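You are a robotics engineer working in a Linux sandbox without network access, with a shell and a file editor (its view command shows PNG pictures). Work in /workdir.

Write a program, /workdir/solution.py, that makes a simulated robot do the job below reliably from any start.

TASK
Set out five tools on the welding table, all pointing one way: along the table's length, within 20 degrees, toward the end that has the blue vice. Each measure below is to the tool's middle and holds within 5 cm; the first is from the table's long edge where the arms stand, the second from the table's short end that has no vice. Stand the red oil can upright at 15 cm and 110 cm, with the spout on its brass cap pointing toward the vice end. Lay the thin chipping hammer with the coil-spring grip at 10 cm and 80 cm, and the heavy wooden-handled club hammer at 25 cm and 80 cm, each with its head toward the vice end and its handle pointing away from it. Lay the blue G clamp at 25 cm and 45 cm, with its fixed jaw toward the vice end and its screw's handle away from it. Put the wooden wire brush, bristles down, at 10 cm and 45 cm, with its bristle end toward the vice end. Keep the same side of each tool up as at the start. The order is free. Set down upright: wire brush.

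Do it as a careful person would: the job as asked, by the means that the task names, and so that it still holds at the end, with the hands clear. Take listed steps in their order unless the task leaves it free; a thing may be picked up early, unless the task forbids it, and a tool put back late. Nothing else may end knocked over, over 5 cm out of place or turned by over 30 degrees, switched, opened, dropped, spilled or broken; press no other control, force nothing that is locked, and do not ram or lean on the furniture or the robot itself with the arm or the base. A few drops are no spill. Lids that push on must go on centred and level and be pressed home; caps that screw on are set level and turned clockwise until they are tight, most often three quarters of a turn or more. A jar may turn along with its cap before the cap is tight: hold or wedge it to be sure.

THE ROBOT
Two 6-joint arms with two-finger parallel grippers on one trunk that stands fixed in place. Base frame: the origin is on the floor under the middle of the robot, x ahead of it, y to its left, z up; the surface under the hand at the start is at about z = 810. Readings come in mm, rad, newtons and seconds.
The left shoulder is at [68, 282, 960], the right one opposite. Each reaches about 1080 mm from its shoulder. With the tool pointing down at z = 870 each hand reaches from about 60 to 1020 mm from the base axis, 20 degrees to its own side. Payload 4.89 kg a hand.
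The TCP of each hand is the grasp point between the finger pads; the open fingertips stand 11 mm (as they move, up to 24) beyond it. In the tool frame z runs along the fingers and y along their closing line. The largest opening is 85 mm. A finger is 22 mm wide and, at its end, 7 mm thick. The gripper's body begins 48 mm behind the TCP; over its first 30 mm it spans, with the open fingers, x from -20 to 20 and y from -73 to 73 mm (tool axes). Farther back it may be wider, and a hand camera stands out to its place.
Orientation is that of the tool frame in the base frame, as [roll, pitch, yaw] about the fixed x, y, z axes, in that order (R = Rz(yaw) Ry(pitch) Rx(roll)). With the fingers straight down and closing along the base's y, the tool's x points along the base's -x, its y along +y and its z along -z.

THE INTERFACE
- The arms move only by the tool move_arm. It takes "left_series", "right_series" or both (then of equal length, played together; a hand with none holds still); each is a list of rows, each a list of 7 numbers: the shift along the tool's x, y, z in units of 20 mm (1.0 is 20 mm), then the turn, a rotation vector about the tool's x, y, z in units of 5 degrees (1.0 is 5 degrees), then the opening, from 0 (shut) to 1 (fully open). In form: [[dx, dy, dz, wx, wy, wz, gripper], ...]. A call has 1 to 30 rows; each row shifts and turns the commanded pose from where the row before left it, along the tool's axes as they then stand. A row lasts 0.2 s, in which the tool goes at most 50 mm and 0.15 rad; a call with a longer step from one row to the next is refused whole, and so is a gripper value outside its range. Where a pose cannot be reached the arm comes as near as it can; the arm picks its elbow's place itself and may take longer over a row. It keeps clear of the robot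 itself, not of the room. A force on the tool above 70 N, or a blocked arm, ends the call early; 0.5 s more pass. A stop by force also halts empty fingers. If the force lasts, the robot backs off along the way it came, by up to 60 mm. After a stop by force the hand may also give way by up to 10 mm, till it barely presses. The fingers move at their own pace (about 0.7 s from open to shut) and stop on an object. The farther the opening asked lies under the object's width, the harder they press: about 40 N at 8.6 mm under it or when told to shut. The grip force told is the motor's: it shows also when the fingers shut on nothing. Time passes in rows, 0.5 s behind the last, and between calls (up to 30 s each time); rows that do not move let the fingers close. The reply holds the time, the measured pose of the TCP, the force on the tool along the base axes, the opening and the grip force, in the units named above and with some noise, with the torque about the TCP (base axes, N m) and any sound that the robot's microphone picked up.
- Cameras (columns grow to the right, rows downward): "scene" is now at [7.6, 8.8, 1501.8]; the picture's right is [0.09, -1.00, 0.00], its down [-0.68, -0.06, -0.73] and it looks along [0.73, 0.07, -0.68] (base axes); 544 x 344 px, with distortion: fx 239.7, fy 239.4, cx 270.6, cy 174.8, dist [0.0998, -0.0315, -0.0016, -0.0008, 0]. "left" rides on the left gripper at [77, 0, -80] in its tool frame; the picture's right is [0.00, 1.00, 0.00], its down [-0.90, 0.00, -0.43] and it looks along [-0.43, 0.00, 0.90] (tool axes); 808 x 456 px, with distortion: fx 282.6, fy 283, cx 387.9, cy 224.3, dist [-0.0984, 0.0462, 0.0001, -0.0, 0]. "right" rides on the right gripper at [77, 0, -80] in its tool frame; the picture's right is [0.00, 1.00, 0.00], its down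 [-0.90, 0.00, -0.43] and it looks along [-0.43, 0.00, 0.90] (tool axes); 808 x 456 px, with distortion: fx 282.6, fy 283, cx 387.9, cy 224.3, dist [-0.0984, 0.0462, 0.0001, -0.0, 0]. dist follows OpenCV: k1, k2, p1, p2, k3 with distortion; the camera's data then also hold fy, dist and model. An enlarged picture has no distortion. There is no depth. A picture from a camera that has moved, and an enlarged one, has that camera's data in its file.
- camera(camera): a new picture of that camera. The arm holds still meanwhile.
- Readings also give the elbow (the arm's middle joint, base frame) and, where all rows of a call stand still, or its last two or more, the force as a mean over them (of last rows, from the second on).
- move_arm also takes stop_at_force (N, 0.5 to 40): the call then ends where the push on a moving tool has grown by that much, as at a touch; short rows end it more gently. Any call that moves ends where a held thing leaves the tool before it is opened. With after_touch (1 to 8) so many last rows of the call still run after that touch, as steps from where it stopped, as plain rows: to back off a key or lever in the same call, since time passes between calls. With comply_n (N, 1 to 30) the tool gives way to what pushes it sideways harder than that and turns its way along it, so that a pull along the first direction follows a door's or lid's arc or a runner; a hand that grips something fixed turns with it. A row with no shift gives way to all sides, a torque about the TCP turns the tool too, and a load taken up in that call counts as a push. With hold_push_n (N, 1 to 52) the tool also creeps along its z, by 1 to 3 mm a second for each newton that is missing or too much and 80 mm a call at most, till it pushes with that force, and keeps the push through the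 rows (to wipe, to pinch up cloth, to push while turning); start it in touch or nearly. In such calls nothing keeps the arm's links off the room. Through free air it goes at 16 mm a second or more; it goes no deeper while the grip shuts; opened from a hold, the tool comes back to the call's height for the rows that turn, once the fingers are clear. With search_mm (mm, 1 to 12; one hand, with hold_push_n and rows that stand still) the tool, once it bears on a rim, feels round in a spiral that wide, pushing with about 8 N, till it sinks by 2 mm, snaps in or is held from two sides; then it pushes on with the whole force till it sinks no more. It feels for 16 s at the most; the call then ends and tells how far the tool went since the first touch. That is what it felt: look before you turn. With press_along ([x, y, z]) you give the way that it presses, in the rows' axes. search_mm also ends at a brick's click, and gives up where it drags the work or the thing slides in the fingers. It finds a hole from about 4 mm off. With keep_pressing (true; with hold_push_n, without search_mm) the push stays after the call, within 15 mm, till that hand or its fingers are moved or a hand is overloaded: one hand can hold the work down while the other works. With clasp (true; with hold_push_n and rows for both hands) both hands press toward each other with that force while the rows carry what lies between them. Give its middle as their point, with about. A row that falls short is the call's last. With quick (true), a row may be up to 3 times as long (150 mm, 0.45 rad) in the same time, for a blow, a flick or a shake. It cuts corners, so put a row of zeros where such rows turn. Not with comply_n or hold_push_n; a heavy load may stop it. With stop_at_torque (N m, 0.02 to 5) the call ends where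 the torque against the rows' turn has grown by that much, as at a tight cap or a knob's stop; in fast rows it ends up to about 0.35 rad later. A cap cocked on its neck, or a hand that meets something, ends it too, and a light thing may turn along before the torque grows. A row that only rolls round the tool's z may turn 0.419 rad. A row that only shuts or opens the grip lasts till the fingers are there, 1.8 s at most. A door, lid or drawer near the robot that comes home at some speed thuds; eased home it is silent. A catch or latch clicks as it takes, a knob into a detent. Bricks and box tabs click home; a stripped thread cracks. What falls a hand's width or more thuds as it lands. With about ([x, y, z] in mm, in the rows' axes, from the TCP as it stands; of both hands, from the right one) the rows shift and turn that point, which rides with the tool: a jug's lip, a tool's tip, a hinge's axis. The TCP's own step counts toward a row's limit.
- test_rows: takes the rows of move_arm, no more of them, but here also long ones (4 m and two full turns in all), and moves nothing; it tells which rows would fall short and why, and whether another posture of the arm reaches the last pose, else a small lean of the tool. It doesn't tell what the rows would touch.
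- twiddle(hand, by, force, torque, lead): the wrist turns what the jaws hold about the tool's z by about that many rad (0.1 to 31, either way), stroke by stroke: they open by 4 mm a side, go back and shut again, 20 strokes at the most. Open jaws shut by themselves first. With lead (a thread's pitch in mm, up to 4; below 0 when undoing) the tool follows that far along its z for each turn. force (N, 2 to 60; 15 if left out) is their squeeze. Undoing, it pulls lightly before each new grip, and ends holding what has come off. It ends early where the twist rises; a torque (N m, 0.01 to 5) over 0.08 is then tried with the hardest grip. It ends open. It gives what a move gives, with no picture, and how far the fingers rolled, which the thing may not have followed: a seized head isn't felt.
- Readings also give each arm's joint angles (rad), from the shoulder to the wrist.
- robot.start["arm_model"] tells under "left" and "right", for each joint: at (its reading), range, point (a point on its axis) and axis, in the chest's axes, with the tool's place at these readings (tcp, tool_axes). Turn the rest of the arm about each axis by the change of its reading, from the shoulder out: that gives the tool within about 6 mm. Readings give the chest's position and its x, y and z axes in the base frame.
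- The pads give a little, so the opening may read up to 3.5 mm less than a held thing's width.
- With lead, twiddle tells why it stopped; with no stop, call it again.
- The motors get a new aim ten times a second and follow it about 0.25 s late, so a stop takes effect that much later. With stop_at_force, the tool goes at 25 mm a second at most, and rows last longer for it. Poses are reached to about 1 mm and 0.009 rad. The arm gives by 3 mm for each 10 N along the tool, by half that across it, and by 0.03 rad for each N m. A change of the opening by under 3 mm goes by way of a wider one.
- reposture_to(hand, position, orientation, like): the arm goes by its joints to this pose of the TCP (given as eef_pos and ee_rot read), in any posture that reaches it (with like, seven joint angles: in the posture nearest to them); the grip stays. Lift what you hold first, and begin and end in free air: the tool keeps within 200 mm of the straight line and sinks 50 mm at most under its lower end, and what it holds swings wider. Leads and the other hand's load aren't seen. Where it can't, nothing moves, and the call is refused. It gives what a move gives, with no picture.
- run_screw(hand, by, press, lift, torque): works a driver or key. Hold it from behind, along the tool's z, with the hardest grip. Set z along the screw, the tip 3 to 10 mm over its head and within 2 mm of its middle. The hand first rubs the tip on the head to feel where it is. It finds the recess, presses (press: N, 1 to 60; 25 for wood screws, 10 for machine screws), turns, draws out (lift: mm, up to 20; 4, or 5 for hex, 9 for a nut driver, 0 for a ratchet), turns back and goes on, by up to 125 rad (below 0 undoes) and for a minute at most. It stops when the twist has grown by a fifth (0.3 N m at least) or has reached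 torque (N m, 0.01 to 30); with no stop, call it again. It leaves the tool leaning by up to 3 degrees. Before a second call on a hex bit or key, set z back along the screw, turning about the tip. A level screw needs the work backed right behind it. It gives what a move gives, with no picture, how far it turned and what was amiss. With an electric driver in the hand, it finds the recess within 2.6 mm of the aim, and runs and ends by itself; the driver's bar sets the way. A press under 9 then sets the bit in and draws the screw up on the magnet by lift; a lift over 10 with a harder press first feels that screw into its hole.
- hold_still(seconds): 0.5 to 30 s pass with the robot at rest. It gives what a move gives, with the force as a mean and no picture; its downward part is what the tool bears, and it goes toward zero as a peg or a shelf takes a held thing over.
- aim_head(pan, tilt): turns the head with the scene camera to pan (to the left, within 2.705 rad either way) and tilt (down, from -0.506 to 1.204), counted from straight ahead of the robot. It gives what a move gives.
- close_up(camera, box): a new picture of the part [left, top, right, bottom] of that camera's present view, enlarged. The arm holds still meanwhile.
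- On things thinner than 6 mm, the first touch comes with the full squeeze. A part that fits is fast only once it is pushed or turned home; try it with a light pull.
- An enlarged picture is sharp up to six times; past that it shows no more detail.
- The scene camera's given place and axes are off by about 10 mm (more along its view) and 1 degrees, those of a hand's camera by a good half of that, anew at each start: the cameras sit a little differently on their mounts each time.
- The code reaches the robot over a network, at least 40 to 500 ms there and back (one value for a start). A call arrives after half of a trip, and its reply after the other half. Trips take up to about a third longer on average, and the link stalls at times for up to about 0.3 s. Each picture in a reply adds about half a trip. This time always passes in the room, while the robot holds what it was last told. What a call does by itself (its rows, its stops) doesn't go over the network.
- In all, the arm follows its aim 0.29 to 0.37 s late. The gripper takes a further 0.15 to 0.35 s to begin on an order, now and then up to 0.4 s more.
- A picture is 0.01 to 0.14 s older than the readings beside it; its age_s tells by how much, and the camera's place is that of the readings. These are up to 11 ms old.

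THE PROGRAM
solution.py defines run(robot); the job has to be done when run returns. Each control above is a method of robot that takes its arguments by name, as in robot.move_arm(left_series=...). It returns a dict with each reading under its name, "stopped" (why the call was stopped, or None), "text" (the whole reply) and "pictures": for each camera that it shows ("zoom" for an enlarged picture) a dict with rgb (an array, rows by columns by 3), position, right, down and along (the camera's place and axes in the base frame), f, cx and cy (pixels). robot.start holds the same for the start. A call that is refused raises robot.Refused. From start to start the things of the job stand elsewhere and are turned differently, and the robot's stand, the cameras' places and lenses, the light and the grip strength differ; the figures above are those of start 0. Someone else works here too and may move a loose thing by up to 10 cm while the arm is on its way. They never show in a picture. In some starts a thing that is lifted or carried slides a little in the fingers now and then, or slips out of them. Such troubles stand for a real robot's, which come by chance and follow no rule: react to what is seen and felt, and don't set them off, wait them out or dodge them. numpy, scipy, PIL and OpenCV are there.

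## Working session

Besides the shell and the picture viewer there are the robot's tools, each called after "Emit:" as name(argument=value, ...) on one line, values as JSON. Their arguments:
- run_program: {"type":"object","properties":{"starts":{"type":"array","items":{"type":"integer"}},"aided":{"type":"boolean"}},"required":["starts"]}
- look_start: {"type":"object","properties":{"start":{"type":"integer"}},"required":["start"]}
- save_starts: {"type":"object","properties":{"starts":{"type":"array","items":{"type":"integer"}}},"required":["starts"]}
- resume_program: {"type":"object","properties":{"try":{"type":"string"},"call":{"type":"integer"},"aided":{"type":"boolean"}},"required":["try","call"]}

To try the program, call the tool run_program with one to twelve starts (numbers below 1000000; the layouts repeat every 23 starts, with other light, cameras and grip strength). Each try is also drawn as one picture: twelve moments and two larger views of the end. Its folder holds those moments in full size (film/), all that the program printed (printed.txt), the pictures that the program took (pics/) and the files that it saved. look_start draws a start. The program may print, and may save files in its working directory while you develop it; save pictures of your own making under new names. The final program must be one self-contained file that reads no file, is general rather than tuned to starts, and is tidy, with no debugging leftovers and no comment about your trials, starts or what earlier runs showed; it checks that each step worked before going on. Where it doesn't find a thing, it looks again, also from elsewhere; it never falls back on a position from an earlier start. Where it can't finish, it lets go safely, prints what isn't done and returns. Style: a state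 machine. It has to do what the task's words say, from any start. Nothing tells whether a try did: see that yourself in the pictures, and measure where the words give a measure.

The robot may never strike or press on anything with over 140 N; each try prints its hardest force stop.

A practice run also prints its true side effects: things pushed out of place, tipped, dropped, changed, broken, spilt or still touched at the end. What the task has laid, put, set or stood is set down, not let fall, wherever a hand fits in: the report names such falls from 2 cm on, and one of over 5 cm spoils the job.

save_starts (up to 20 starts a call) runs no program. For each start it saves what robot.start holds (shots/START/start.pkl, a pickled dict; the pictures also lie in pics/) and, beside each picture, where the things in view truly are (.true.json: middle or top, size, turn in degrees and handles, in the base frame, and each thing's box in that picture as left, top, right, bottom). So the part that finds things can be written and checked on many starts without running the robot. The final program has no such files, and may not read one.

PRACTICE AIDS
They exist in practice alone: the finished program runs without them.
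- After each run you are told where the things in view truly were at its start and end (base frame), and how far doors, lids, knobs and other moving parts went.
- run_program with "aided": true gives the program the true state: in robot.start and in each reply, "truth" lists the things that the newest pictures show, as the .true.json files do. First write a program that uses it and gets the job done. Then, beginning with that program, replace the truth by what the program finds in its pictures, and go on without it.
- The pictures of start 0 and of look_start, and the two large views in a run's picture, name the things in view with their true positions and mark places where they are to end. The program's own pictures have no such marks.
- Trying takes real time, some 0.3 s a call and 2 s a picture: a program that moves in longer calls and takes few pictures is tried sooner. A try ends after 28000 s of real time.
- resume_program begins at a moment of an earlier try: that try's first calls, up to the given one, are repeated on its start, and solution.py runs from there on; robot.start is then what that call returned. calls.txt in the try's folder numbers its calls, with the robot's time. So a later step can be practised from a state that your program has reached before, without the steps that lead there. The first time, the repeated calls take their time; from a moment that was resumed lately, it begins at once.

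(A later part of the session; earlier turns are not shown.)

View /workdir/dev/m0.png

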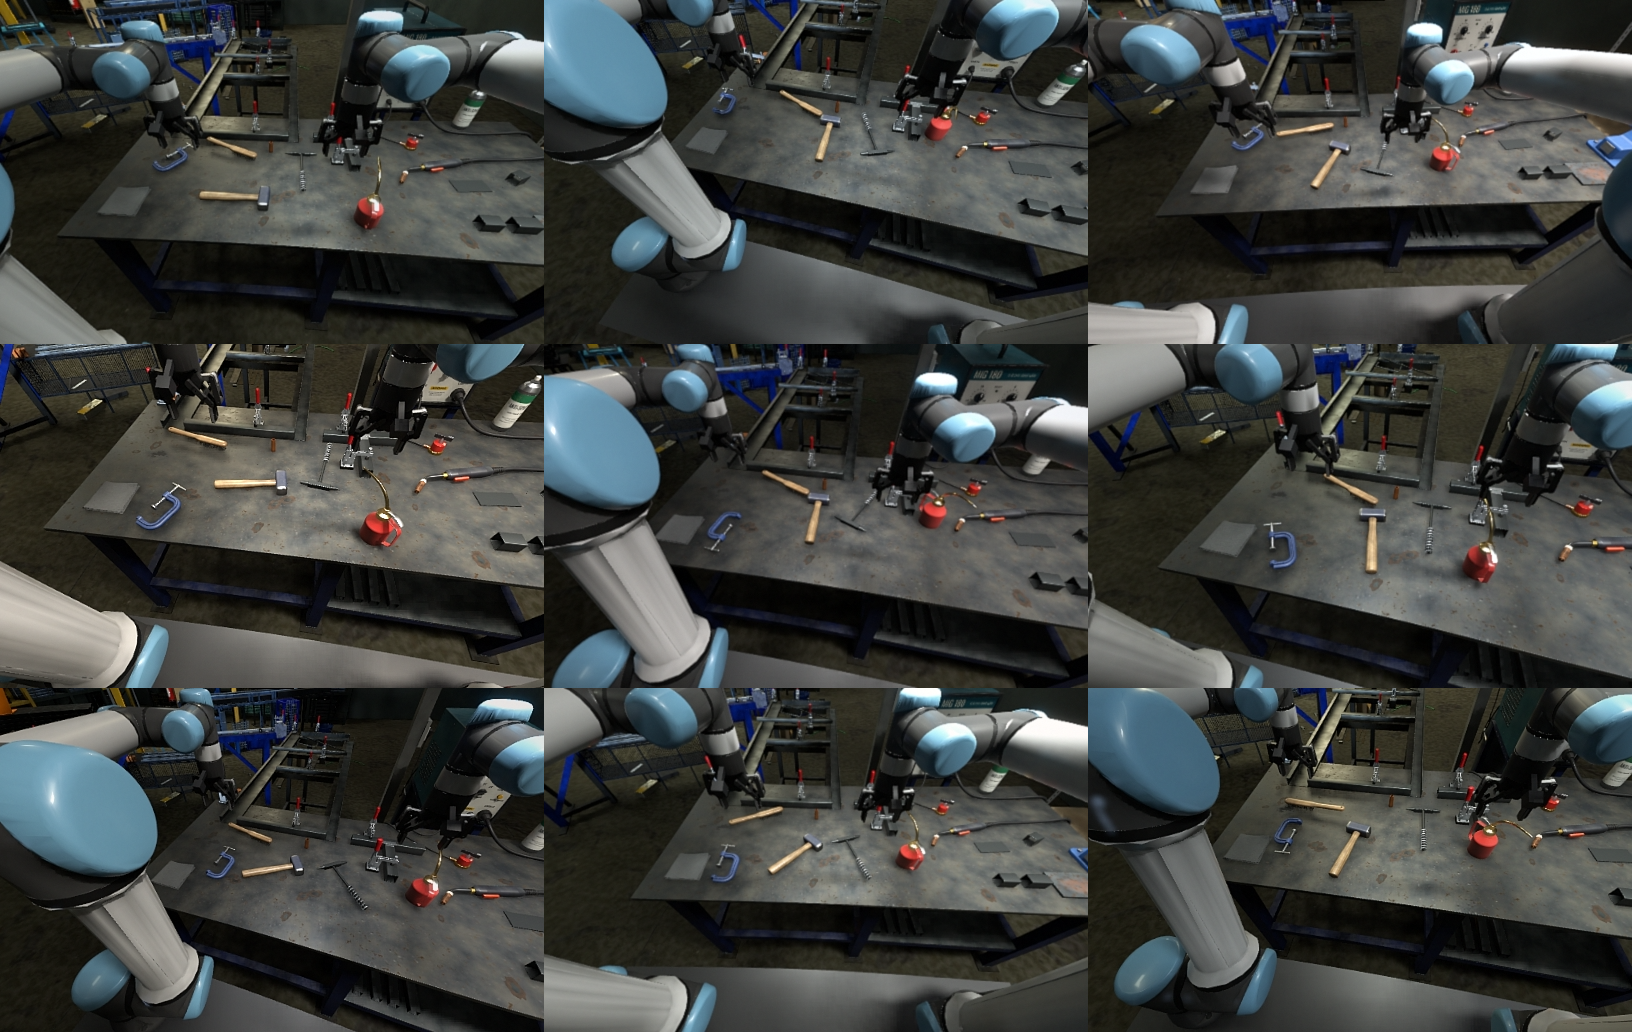

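View /workdir/dev/m1.png

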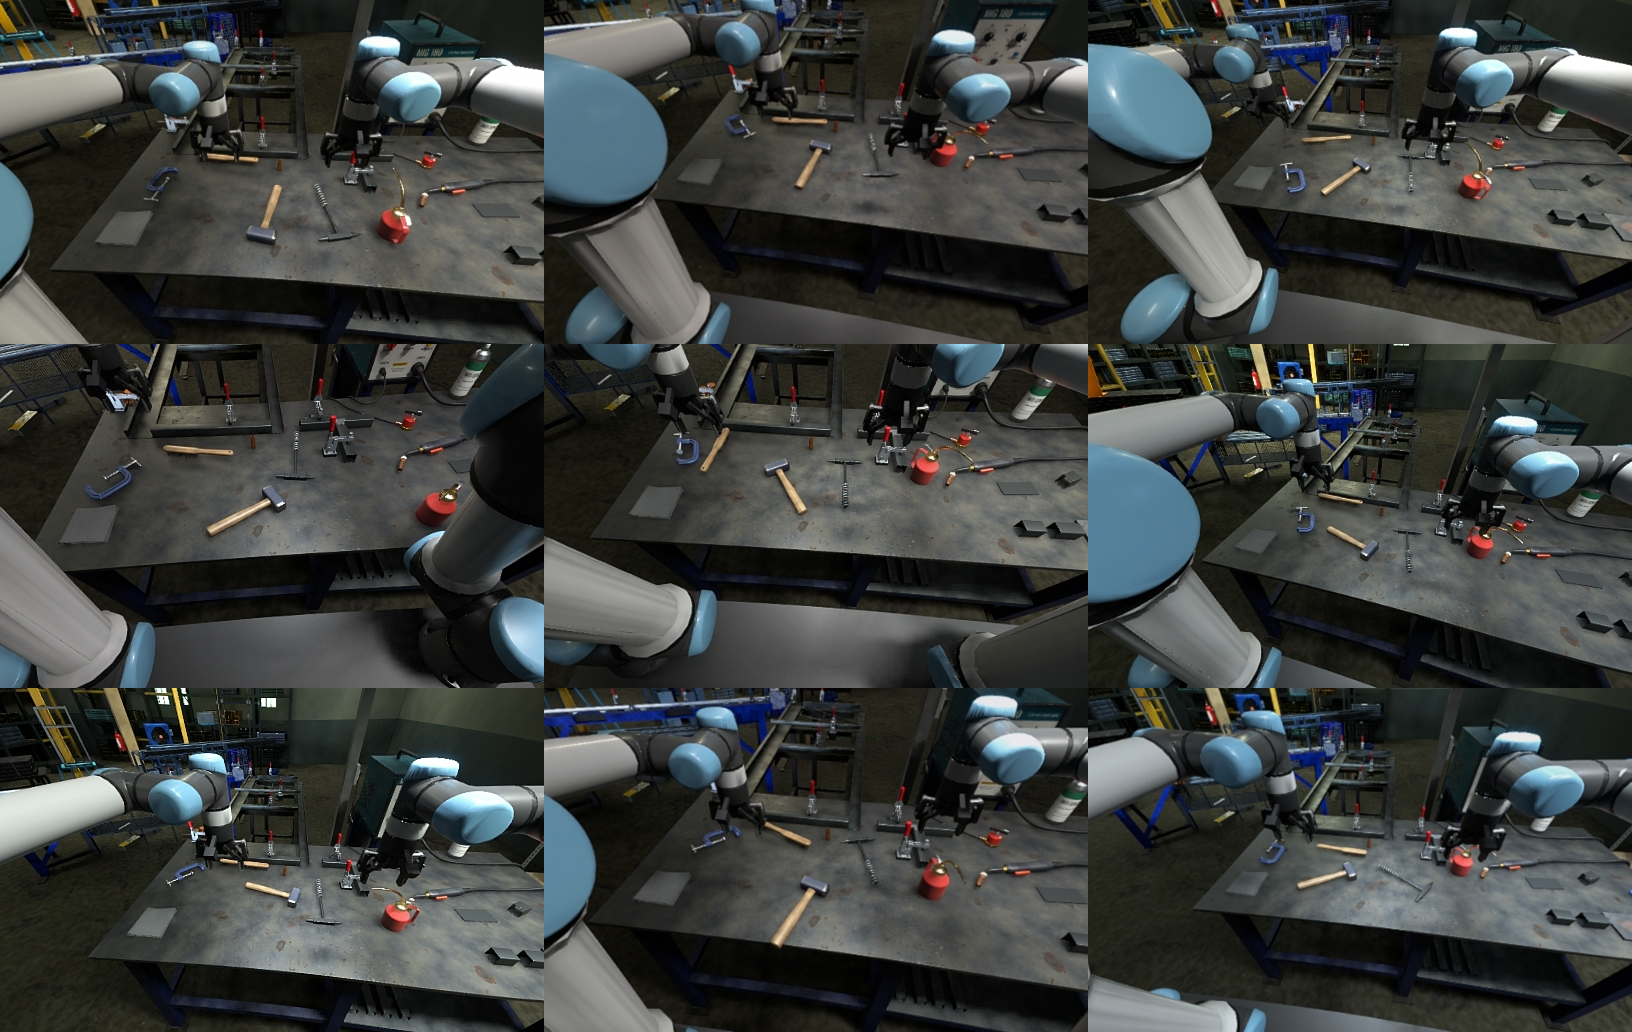

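```bash
cd /workdir; cat > dev/lib0.py <<'E'
import numpy as np, pickle
from scipy.spatial.transform import Rotation as Rot
DOWN=np.diag([-1.,1.,-1.])
def Rz(a): return Rot.from_euler('z',a).as_matrix()
def Ry(a): return Rot.from_euler('y',a).as_matrix()
def pose_R(psi,pitch=0.): return Rz(psi)@Ry(pitch)@DOWN
class Bot:
    def __init__(s,robot):
        s.r=robot; s.last=robot.start; s.grip={'left':1.,'right':1.}; s.log=[]; s.truth={}
        s.note(robot.start,'start')
    def note(s,rep,tag):
        if 'left_eef_pos' in rep: s.last=rep
        for t in rep.get('truth',[]) or []: s.truth[t['name']]=t
        s.log.append((tag,rep))
        return rep
    def pose(s,h): return np.array(s.last[h+'_eef_pos']),Rot.from_euler('xyz',s.last[h+'_ee_rot']).as_matrix()
    def heading(s,h):
        R=s.pose(h)[1]; return np.arctan2(-R[0,1],R[1,1])
    def go(s,h,p,psi,pitch=0.,grip=None,step=45.,**kw):
        p0,R0=s.pose(h); psi0=s.heading(h)
        M=Rz(-psi0)@R0@DOWN.T; pit0=np.arctan2(M[0,2],M[0,0])
        if grip is not None: s.grip[h]=grip
        p=np.array(p,float)
        n=int(max(1,np.ceil(np.linalg.norm(p-p0)/step),np.ceil(np.hypot(psi-psi0,pitch-pit0)/0.135)))
        rows=[];pp,RR=p0,R0
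        for i in range(1,n+1):
            t=i/n; q=p0+(p-p0)*t; Q=pose_R(psi0+(psi-psi0)*t,pit0+(pitch-pit0)*t)
            rows.append([*(RR.T@(q-pp)/20),*(Rot.from_matrix(RR.T@Q).as_rotvec()/np.radians(5)),s.grip[h]]); pp,RR=q,Q
        rows=[[float(v) for v in r] for r in rows]
        for i in range(0,len(rows),30):
            rep=s.note(s.r.move_arm(**{h+'_series':rows[i:i+30]},**kw),'go')
            if rep['stopped']: print('stopped',rep['stopped']); break
        print(h,'go',np.round(p),round(np.degrees(psi)),'->',rep[h+'_eef_pos'],round(np.degrees(s.heading(h)),1),'t',rep['time'],list(rep.get('pictures',{})))
        return rep
    def cam(s,c): return s.note(s.r.camera(camera=c),'cam')
    def zoom(s,c,box): return s.note(s.r.close_up(camera=c,box=[int(b) for b in box]),'zoom')
    def save(s,name='log.pkl'): pickle.dump(s.log,open(name,'wb'))
def project(pic,P):
    d=np.atleast_2d(P)-pic['position']; z=d@pic['along']; x=d@pic['right']/z; y=d@pic['down']/z
    if 'dist' in pic:
        k1,k2,p1,p2,k3=pic['dist']; r2=x*x+y*y; g=1+r2*(k1+r2*(k2+r2*k3))
        x,y=x*g+2*p1*x*y+p2*(r2+2*x*x),y*g+p1*(r2+2*y*y)+2*p2*x*y
    return np.stack([pic['cx']+pic['f']*x,pic['cy']+pic.get('fy',pic['f'])*y],-1)
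E
cat dev/lib0.py > solution.py; cat >> solution.py <<'E'
def run(robot):
    b=Bot(robot)
    print([k for k in robot.start])
    T=dict(b.truth)
    print(T.keys())
    def look(h,name,psi,z,half,pitch=np.radians(25.5)):
        c=np.array(T[name]['centre'])
        R=pose_R(psi,pitch)
        along=R@np.array([-.43,0,.9])
        cam=c-along*z
        p=cam-R@np.array([77,0,-80.])
        r=b.go(h,p,psi,pitch)
        if h not in r.get('pictures',{}): r=b.cam(h)
        pic=r['pictures'][h]
        u,v=project(pic,c)[0]
        r=b.zoom(h,[u-half*1.77,v-half,u+half*1.77,v+half])
        print({k:(x if k!='rgb' else x.shape) for k,x in r['pictures']['zoom'].items()}, [k for k in r])
    r=b.go('left',[560,300,1120],0); print(r['text'])
    look('left','club hammer',0,350,80)
    look('left','wire brush',np.radians(-25),350,80,np.radians(10))
    look('left','g clamp',np.radians(55),350,70)
    look('left','wire brush',np.radians(-25),350,80,np.radians(-25))
    b.go('left',[560,400,1120],0)
    b.go('right',[540,-150,1150],0)
    look('right','chipping hammer',np.radians(80),380,70)
    look('right','oil can',np.radians(79),400,70)
    look('right','oil can',np.radians(79),400,85,np.radians(-35))
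    look('right','oil can',np.radians(-11),450,85,np.radians(-10))
    b.go('right',[540,-200,1150],0)
    r=b.note(robot.aim_head(pan=-0.7,tilt=0.6),'head'); print(r['text'],list(r['pictures']))
    b.save()
E
```

```text
(no output)
```

Emit:
run_program(starts=[0], aided=true)

```text
start 0: the program ran to its end; ended at 28 s after 29 calls; force stops 0; side effects: none; picture: runs/002_start0/film.png
truly, at the start (base frame, mm): oil can middle [577.0, -285.0, 903.0], turned 169.0 degrees; welding table top [830.0, -200.0, 810.0], turned -90.0 degrees; chipping hammer middle [785.0, -68.0, 822.0], turned 0.0 degrees; club hammer middle [610.0, 185.0, 830.0], turned -91.0 degrees; g clamp middle [835.0, 491.0, 823.0], turned 145.0 degrees; wire brush middle [900.0, 250.0, 830.0], turned -115.0 degrees; cotton rag middle [580.0, 580.0, 813.0]; stem beam clamp lever middle [860.0, -213.0, 918.0], turned to 0.0 degrees (shut 0.0, open 60.0); stem beam clamp arm middle [860.0, -275.0, 869.0], turned to 0.0 degrees (shut -2.0, open 82.0)
truly, at the end (base frame, mm): oil can middle [577.0, -285.0, 903.0], turned 169.0 degrees; welding table top [830.0, -200.0, 810.0], turned -90.0 degrees; chipping hammer middle [785.0, -68.0, 822.0], turned 0.0 degrees; club hammer middle [610.0, 185.0, 830.0], turned -91.0 degrees; g clamp middle [835.0, 491.0, 823.0], turned 145.0 degrees; wire brush middle [900.0, 250.0, 830.0], turned -115.0 degrees; cotton rag middle [580.0, 580.0, 813.0]; stem beam clamp lever middle [860.0, -213.0, 918.0], turned to 0.0 degrees (shut 0.0, open 60.0); stem beam clamp arm middle [860.0, -275.0, 869.0], turned to 0.0 degrees (shut -2.0, open 82.0)
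truly, parts that move: stem beam clamp lever turns from 0 (shut) to 60 (open) degrees: 0 at the start, 0 to 0 on the way, 0 at the end; stem beam clamp arm turns from -2 (shut) to 82 (open) degrees: 0 at the start, 0 to 0 on the way, 0 at the end; square end beam clamp arm turns from -2 (shut) to 82 (open) degrees: 0 at the start, 0 to 0 on the way, 0 at the end; square end beam clamp lever turns from 0 (shut) to 60 (open) degrees: 0 at the start, 0 to 0 on the way, 0 at the end; head beam clamp arm turns from -2 (shut) to 82 (open) degrees: 0 at the start, 0 to 0 on the way, 0 at the end; head beam clamp lever turns from 0 (shut) to 60 (open) degrees: 0 at the start, 0 to 0 on the way, 0 at the end; torch trigger slides from 0 (shut) to 5 (open) mm: -0 at the start, -0 to -0 on the way, -0 at the end
50.0, 1150.9] -0.1 t 12.5 []
right go [ 791.  -34. 1096.] 80 -> [722.0, -64.8, 1107.7] 58.8 t 15.3 []
{'position': array([ 696.5, -105.1, 1207.8]), 'right': array([-0.8541,  0.5203, -0.0032]), 'down': array([0.5161, 0.848 , 0.1203]), 'along': array([ 0.0653,  0.1012, -0.9927]), 'f': 888.5, 'cx': 536.6, 'cy': 156.4, 'age_s': 0.031, 'rgb': (455, 808, 3)} ['stopped', 'text', '3.14 times; it has an f, cx and cy of its own', 'truth', 'pictures']
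right go [ 584. -251. 1197.] 79 -> [583.8, -252.2, 1199.1] 78.8 t 17.7 []
{'position': array([ 577. , -285.8, 1304.9]), 'right': array([-0.9808,  0.1952,  0.0023]), 'down': array([ 0.1952,  0.9808, -0.0046]), 'along': array([-0.0032, -0.0041, -1.    ]), 'f': 898.9, 'cx': 406.8, 'cy': 221.9, 'age_s': 0.029, 'rgb': (455, 808, 3)} ['stopped', 'text', '3.18 times; it has an f, cx and cy of its own', 'truth', 'pictures']
right go [ 532. -519. 1078.] 79 -> [532.1, -517.1, 1078.8] 79.1 t 20.3 []
{'position': array([ 511.4, -623.7, 1100.5]), 'right': array([-0.9819,  0.1895, -0.0019]), 'down': array([0.0926, 0.488 , 0.8679]), 'along': array([ 0.1653,  0.8521, -0.4967]), 'f': 733.7, 'cx': 405.0, 'cy': 228.4, 'age_s': 0.048, 'rgb': (455, 808, 3)} ['stopped', 'text', '2.60 times; it has an f, cx and cy of its own', 'truth', 'pictures']
right go [ 409. -252. 1203.] -11 -> [410.6, -251.6, 1202.3] -11.1 t 24.0 []
{'position': array([ 322.5, -234.3, 1268.1]), 'right': array([ 0.1909,  0.9817, -0.0037]), 'down': array([ 0.8031, -0.154 ,  0.5756]), 'along': array([ 0.5645, -0.1128, -0.8178]), 'f': 733.7, 'cx': 405.0, 'cy': 225.5, 'age_s': 0.038, 'rgb': (455, 808, 3)} ['stopped', 'text', '2.60 times; it has an f, cx and cy of its own', 'truth', 'pictures']
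right go [ 540. -200. 1150.] 0 -> [538.3, -201.0, 1148.8] 0.1 t 25.8 []
time: 27.5
left_eef_pos: [559.5, 399.6, 1120.8]
left_ee_rot: [3.136, 0.004, 3.138]
left_ft_force: [-0.7, -0.4, -0.5]
left_wrist_torque: [0.0, -0.03, 0.04]
left_opening: 85.1
left_grasp_force: 0.1
left_joint angles: [-0.229, -0.024, 0.0, 1.653, 1.634, 1.574, -0.232]
left_elbow: [48.6, 410.1, 1384.2]
right_eef_pos: [538.2, -201.1, 1148.9]
right_ee_rot: [3.138, 0.002, 3.141]
right_ft_force: [0.1, -0.6, -0.4]
right_wrist_torque: [-0.02, 0.02, 0.0]
right_opening: 85.2
right_grasp_force: 0.2
right_joint angles: [0.169, 0.037, 0.0, 1.518, 1.559, 1.567, 0.169]
right_elbow: [74.1, -409.4, 1385.1]
chest position: [0.0, 0.0, 960.0]
chest axes: [[1.0, 0.0, 0.0], [0.0, 1.0, 0.0], [0.0, 0.0, 1.0]]
head pan, tilt: [-0.7, 0.6] []
```

```bash
cd /workdir; ls -R runs/002_start0 | head -80; cat runs/002_start0/calls.txt | cut -c1-200; cat runs/002_start0/printed.txt | cut -c1-200 | head -50
```

```text
runs/002_start0:
calls.txt
film
film.png
log.pkl
pics
printed.txt
solution.py

runs/002_start0/film:
00_0s.png
01_0s.png
02_5s.png
03_5s.png
04_11s.png
05_11s.png
06_18s.png
07_18s.png
08_24s.png
09_24s.png
10_28s.png
11_28s.png

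runs/002_start0/pics:
000_left.json
000_left.png
000_right.json
000_right.png
000_scene.json
000_scene.png
003_left.json
003_left.png
004_zoom.json
004_zoom.png
007_left.json
007_left.png
008_zoom.json
008_zoom.png
010_left.json
010_left.png
011_zoom.json
011_zoom.png
013_left.json
013_left.png
014_zoom.json
014_zoom.png
019_right.json
019_right.png
020_zoom.json
020_zoom.png
023_right.json
023_right.png
024_zoom.json
024_zoom.png
026_right.json
026_right.png
027_zoom.json
027_zoom.png
030_right.json
030_right.png
031_zoom.json
031_zoom.png
1 1.1 s move_arm
2 2.7 s move_arm
3 2.8 s camera
4 3.0 s close_up
5 5.2 s move_arm
6 5.3 s camera
7 5.5 s close_up
8 6.7 s move_arm
9 6.8 s camera
10 6.9 s close_up
11 9.1 s move_arm
12 9.2 s camera
13 9.4 s close_up
14 11.3 s move_arm
15 12.5 s move_arm
16 15.3 s move_arm
17 15.4 s camera
18 15.6 s close_up
19 17.7 s move_arm
20 17.8 s camera
21 17.9 s close_up
22 20.3 s move_arm
23 20.4 s camera
24 20.6 s close_up
25 24.0 s move_arm
26 24.1 s camera
27 24.2 s close_up
28 25.8 s move_arm
29 27.5 s aim_head
['stopped', 'text', 'time', 'left_eef_pos', 'left_ee_rot', 'left_ft_force', 'left_wrist_torque', 'left_opening', 'left_grasp_force', 'left_joint angles', 'left_elbow', 'right_eef_pos', 'right_ee_rot',
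dict_keys(['oil can', 'welding table', 'chipping hammer', 'club hammer', 'g clamp', 'wire brush', 'cotton rag', 'stem beam clamp lever', 'stem beam clamp arm'])
left go [ 560.  300. 1120.] 0 -> [561.4, 299.9, 1120.7] -0.0 t 1.1 []
time: 1.1
left_eef_pos: [561.4, 299.9, 1120.7]
left_ee_rot: [3.141, 0.002, 3.141]
left_ft_force: [0.0, -0.7, 0.4]
left_wrist_torque: [-0.01, 0.01, -0.03]
left_opening: 85.1
left_grasp_force: 0.0
left_joint angles: [-0.028, 0.014, 0.0, 1.613, 1.63, 1.571, -0.028]
left_elbow: [69.4, 413.2, 1385.3]
right_eef_pos: [539.9, -149.9, 1104.1]
right_ee_rot: [3.14, 0.0, -3.142]
right_ft_force: [0.2, 0.4, -0.3]
right_wrist_torque: [-0.02, 0.0, 0.02]
right_opening: 85.2
right_grasp_force: 0.1
right_joint angles: [0.267, 0.103, 0.0, 1.562, 1.665, 1.569, 0.267]
right_elbow: [101.7, -402.5, 1384.7]
left joints allow a turn about the tool's z of: [2.967, -2.967]
chest position: [0.0, 0.1, 960.0]
chest axes: [[1.0, 0.0, 0.0], [0.0, 1.0, -0.0001], [0.0, 0.0001, 1.0]]
head pan, tilt: [0.094, 0.749]
left go [ 645.  185. 1074.] 0 -> [643.5, 187.6, 1072.1] -0.1 t 2.7 []
{'position': array([ 608.9,  187.2, 1177.3]), 'right': array([ 0.002 ,  1.    , -0.0012]), 'down': array([ 1.    , -0.002 ,  0.0028]), 'along': array([ 0.0028, -0.0012, -1.    ]), 'f': 781.1, 'cx': 41
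left go [ 871.  263. 1074.] -25 -> [821.5, 245.9, 1072.7] -19.6 t 5.2 []
{'position': array([ 769.2,  264.5, 1168.6]), 'right': array([ 0.3355,  0.942 , -0.0044]), 'down': array([ 0.9211, -0.3271,  0.2112]), 'along': array([ 0.1974, -0.075 , -0.9774]), 'f': 773.9, 'cx': 33
left go [ 855.  520. 1067.] 55 -> [823.6, 273.7, 1070.3] -12.3 t 6.7 []
{'position': array([ 770.8,  285.5, 1167.1]), 'right': array([ 0.2144,  0.9767, -0.0079]), 'down': array([ 0.9583, -0.2087,  0.1954]), 'along': array([ 0.1891, -0.0495, -0.9807]), 'f': 865.9, 'cx': -1
left go [ 750.  320. 1012.] -25 -> [750.1, 320.7, 1010.2] -24.8 t 9.1 []
{'position': array([ 657.3,  363.5, 1050.7]), 'right': array([ 0.4202,  0.9075, -0.0032]), 'down': array([ 0.58  , -0.2658,  0.7701]), 'along': array([ 0.6979, -0.3254, -0.638 ]), 'f': 780.8, 'cx': 40
left go [ 560.  400. 1120.] 0 -> [559.2, 399.7, 1120.5] -0.2 t 11.3 []
right go [ 540. -150. 1150.] 0 -> [540.2, -150.0, 1150.9] -0.1 t 12.5 []
right go [ 791.  -34. 1096.] 80 -> [722.0, -64.8, 1107.7] 58.8 t 15.3 []
{'position': array([ 696.5, -105.1, 1207.8]), 'right': array([-0.8541,  0.5203, -0.0032]), 'down': array([0.5161, 0.848 , 0.1203]), 'along': array([ 0.0653,  0.1012, -0.9927]), 'f': 888.5, 'cx': 536.6
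right go [ 584. -251. 1197.] 79 -> [583.8, -252.2, 1199.1] 78.8 t 17.7 []
{'position': array([ 577. , -285.8, 1304.9]), 'right': array([-0.9808,  0.1952,  0.0023]), 'down': array([ 0.1952,  0.9808, -0.0046]), 'along': array([-0.0032, -0.0041, -1.    ]), 'f': 898.9, 'cx': 40
right go [ 532. -519. 1078.] 79 -> [532.1, -517.1, 1078.8] 79.1 t 20.3 []
{'position': array([ 511.4, -623.7, 1100.5]), 'right': array([-0.9819,  0.1895, -0.0019]), 'down': array([0.0926, 0.488 , 0.8679]), 'along': array([ 0.1653,  0.8521, -0.4967]), 'f': 733.7, 'cx': 405.0
right go [ 409. -252. 1203.] -11 -> [410.6, -251.6, 1202.3] -11.1 t 24.0 []
{'position': array([ 322.5, -234.3, 1268.1]), 'right': array([ 0.1909,  0.9817, -0.0037]), 'down': array([ 0.8031, -0.154 ,  0.5756]), 'along': array([ 0.5645, -0.1128, -0.8178]), 'f': 733.7, 'cx': 40
right go [ 540. -200. 1150.] 0 -> [538.3, -201.0, 1148.8] 0.1 t 25.8 []
time: 27.5
left_eef_pos: [559.5, 399.6, 1120.8]
left_ee_rot: [3.136, 0.004, 3.138]
left_ft_force: [-0.7, -0.4, -0.5]
left_wrist_torque: [0.0, -0.03, 0.04]
left_opening: 85.1
left_grasp_force: 0.1
```

View /workdir/runs/002_start0/film.png

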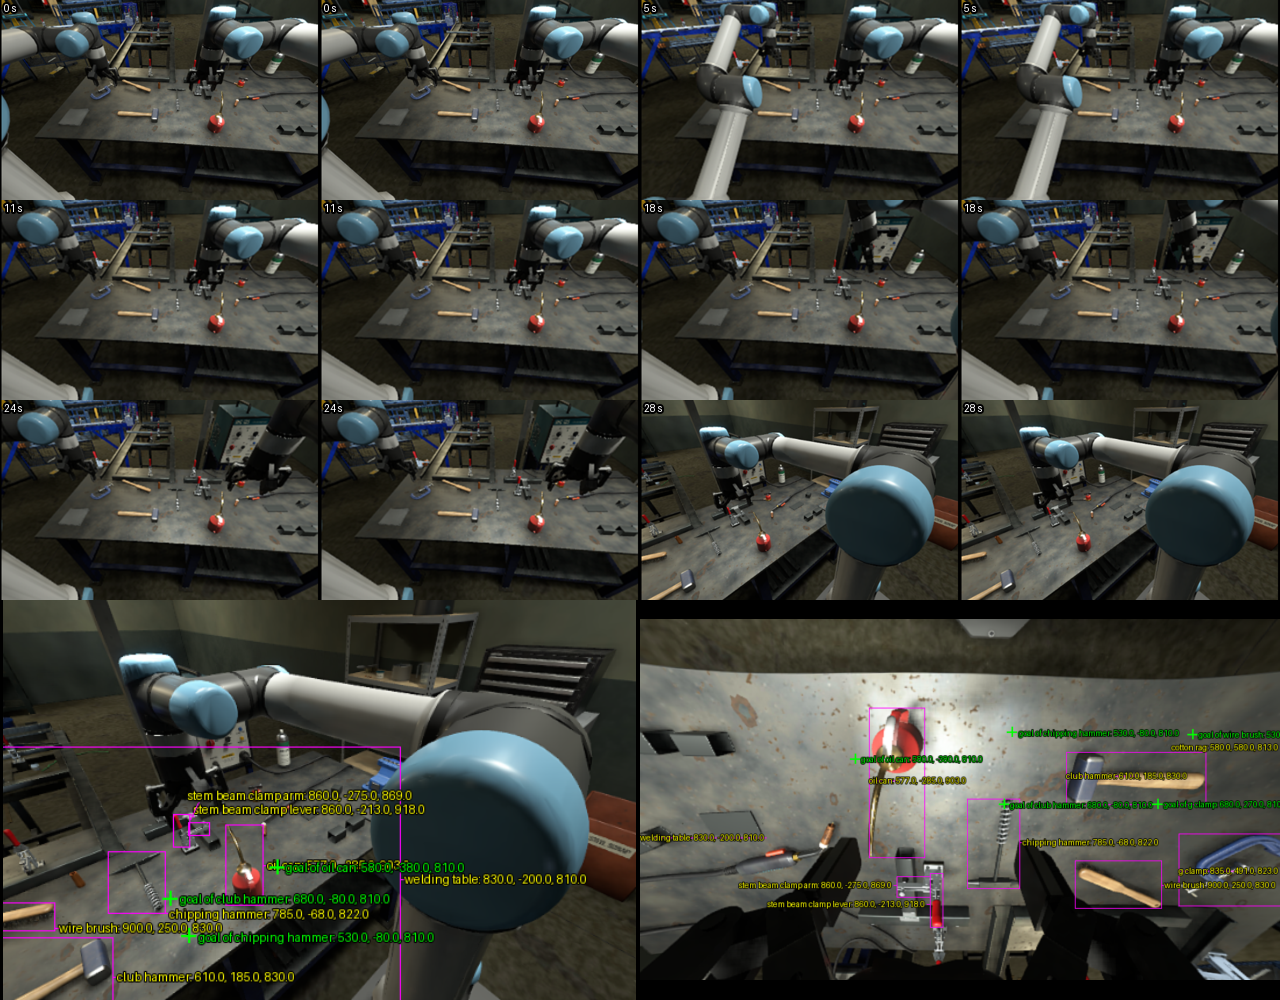

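```bash
cd /workdir; python3 -c "
import cv2,numpy as np,glob
fs=sorted(glob.glob('runs/002_start0/pics/*zoom.png'))
ims=[cv2.resize(cv2.imread(f),(808,455)) for f in fs]
cv2.imwrite('dev/m0.png',np.vstack([np.hstack(ims[0:2]),np.hstack(ims[2:4])]))
cv2.imwrite('dev/m1.png',np.vstack([np.hstack(ims[4:6]),np.hstack(ims[6:8])]))
"
```

```text
(no output)
```

View /workdir/dev/m0.png

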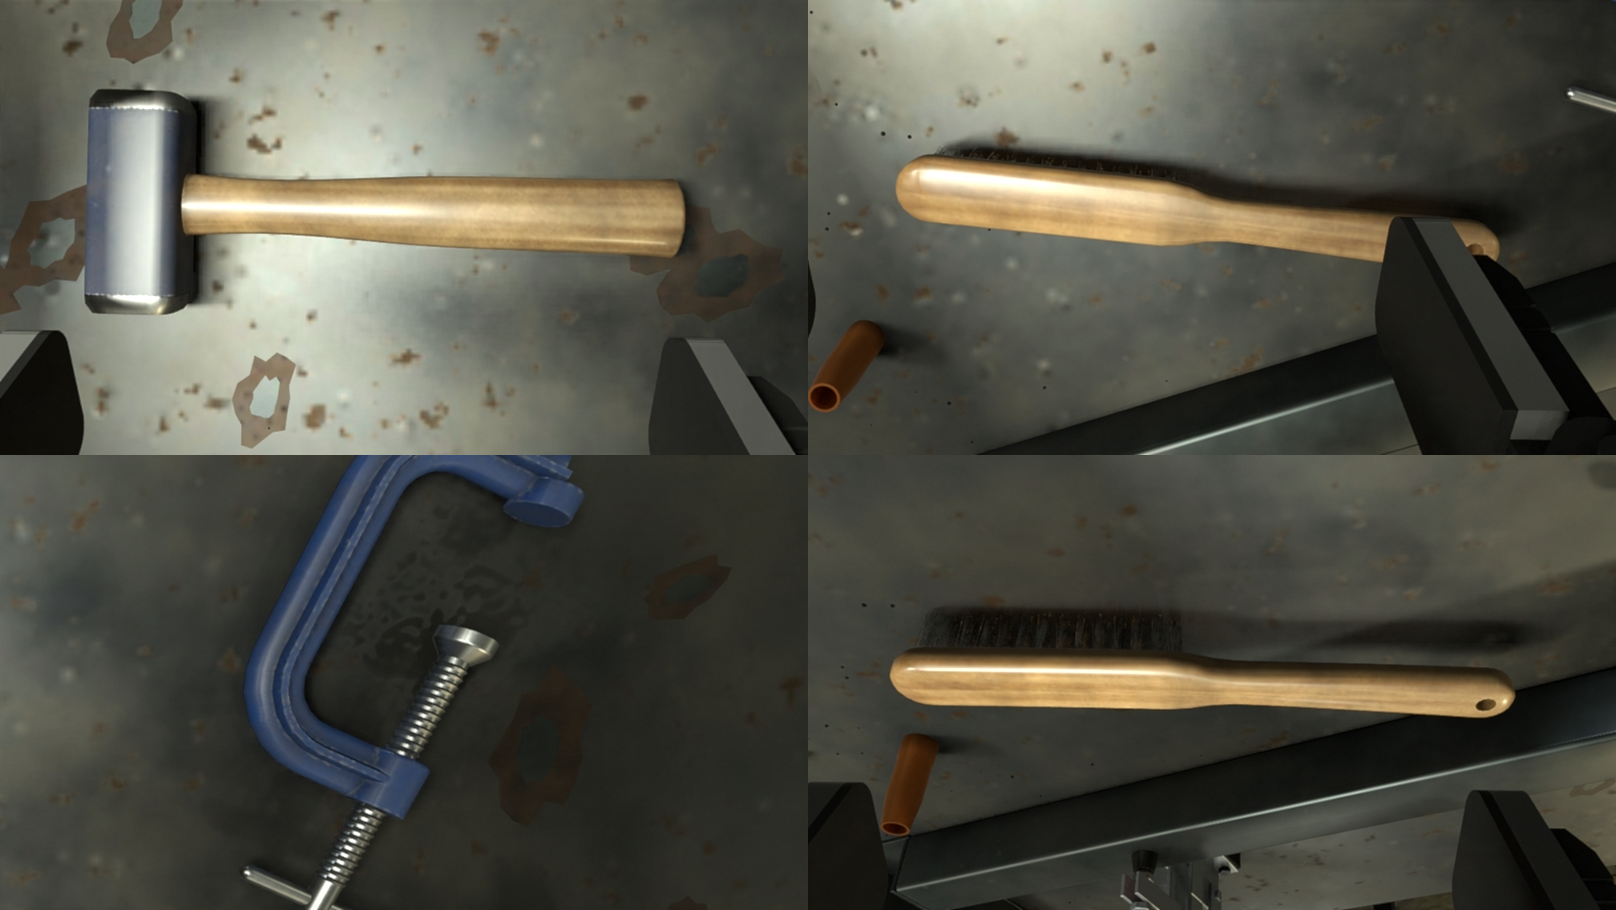

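View /workdir/dev/m1.png

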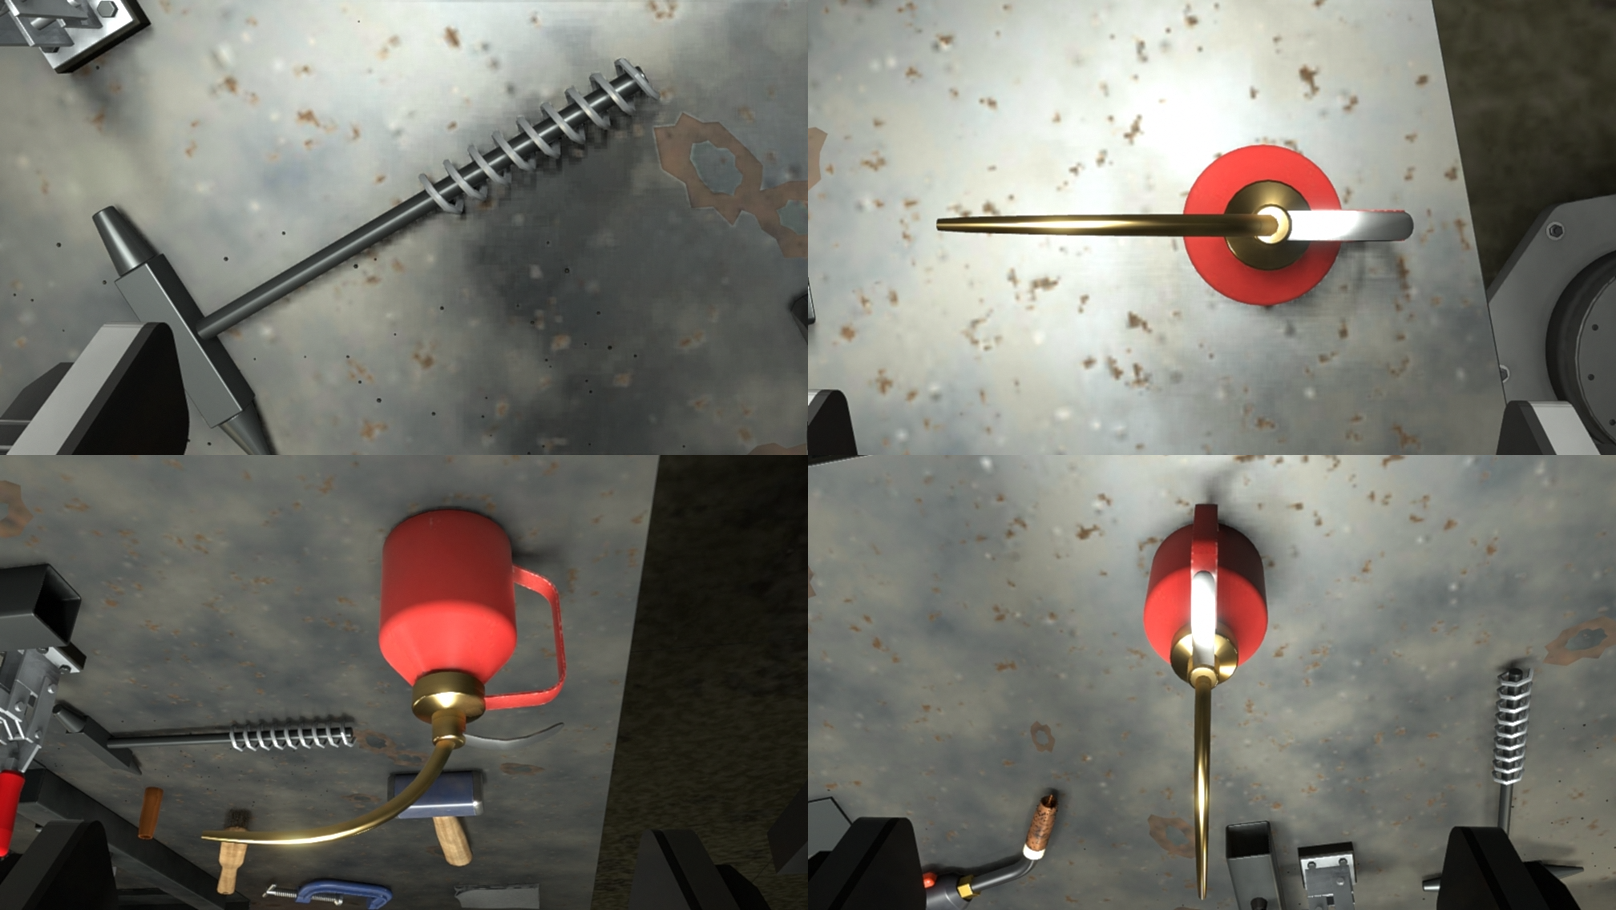

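```bash
cd /workdir; cat > dev/meas.py <<'E'
import sys; sys.path.insert(0,'dev')
from lib0 import *
import cv2
log=pickle.load(open('runs/002_start0/log.pkl','rb'))
Z=[r['pictures']['zoom'] for t,r in log if t=='zoom']
T={t['name']:t for t in log[0][1]['truth']}
def rect(pic,o,ex,ey,ur,vr,s=3):
    u=np.arange(ur[0],ur[1],1/s); v=np.arange(vr[1],vr[0],-1/s)
    U,V=np.meshgrid(u,v)
    P=o+U.reshape(-1,1)*ex+V.reshape(-1,1)*ey
    q=project(pic,P).astype(np.float32).reshape(*U.shape,2)
    im=cv2.remap(pic['rgb'][...,::-1],q[...,0],q[...,1],cv2.INTER_LINEAR).copy()
    for a in range(int(np.ceil(ur[0]/20))*20,ur[1],20):
        x=int((a-ur[0])*s); 
        ov=im.copy(); cv2.line(ov,(x,0),(x,im.shape[0]),(0,255,0),1); im=cv2.addWeighted(im,.7,ov,.3,0); cv2.putText(im,str(a),(x+2,12),0,.4,(0,255,255))
    for a in range(int(np.ceil(vr[0]/20))*20,vr[1],20):
        y=int((vr[1]-a)*s); ov=im.copy(); cv2.line(ov,(0,y),(im.shape[1],y),(0,255,0),1); im=cv2.addWeighted(im,.7,ov,.3,0); cv2.putText(im,str(a),(2,y-2),0,.4,(0,255,255))
    return im
def fr(n,z):
    t=T[n]; a=np.radians(t['yaw']); o=np.array([*t['centre'][:2],810+z]); return o,np.array([np.cos(a),np.sin(a),0]),np.array([-np.sin(a),np.cos(a),0])
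if __name__=='__main__':
    o,ex,ey=fr('oil can',0)
    a=rect(Z[6],o,ex,np.array([0,0,1.]),(-130,130),(-20,210))
    b=rect(Z[5],*fr('oil can',70),(-130,130),(-115,115))
    cv2.imwrite('dev/m0.png',np.hstack([a,b]))
    a=rect(Z[0],*fr('club hammer',22),(-145,145),(-60,60))
    b=rect(Z[1],*fr('wire brush',34),(-145,145),(-60,60))
    o,ex,ey=fr('wire brush',0)
    c=rect(Z[3],o-ey*0,ex,np.array([0,0,1.]),(-145,145),(-40,80))
    d=rect(Z[4],*fr('chipping hammer',12),(-145,145),(-90,90))
    e=rect(Z[2],*fr('g clamp',13),(-145,145),(-90,90))
    cv2.imwrite('dev/m1.png',np.hstack([np.vstack([a,b,c]),np.vstack([d,e])]))
E
python3 dev/meas.py
```

```text
(no output)
```

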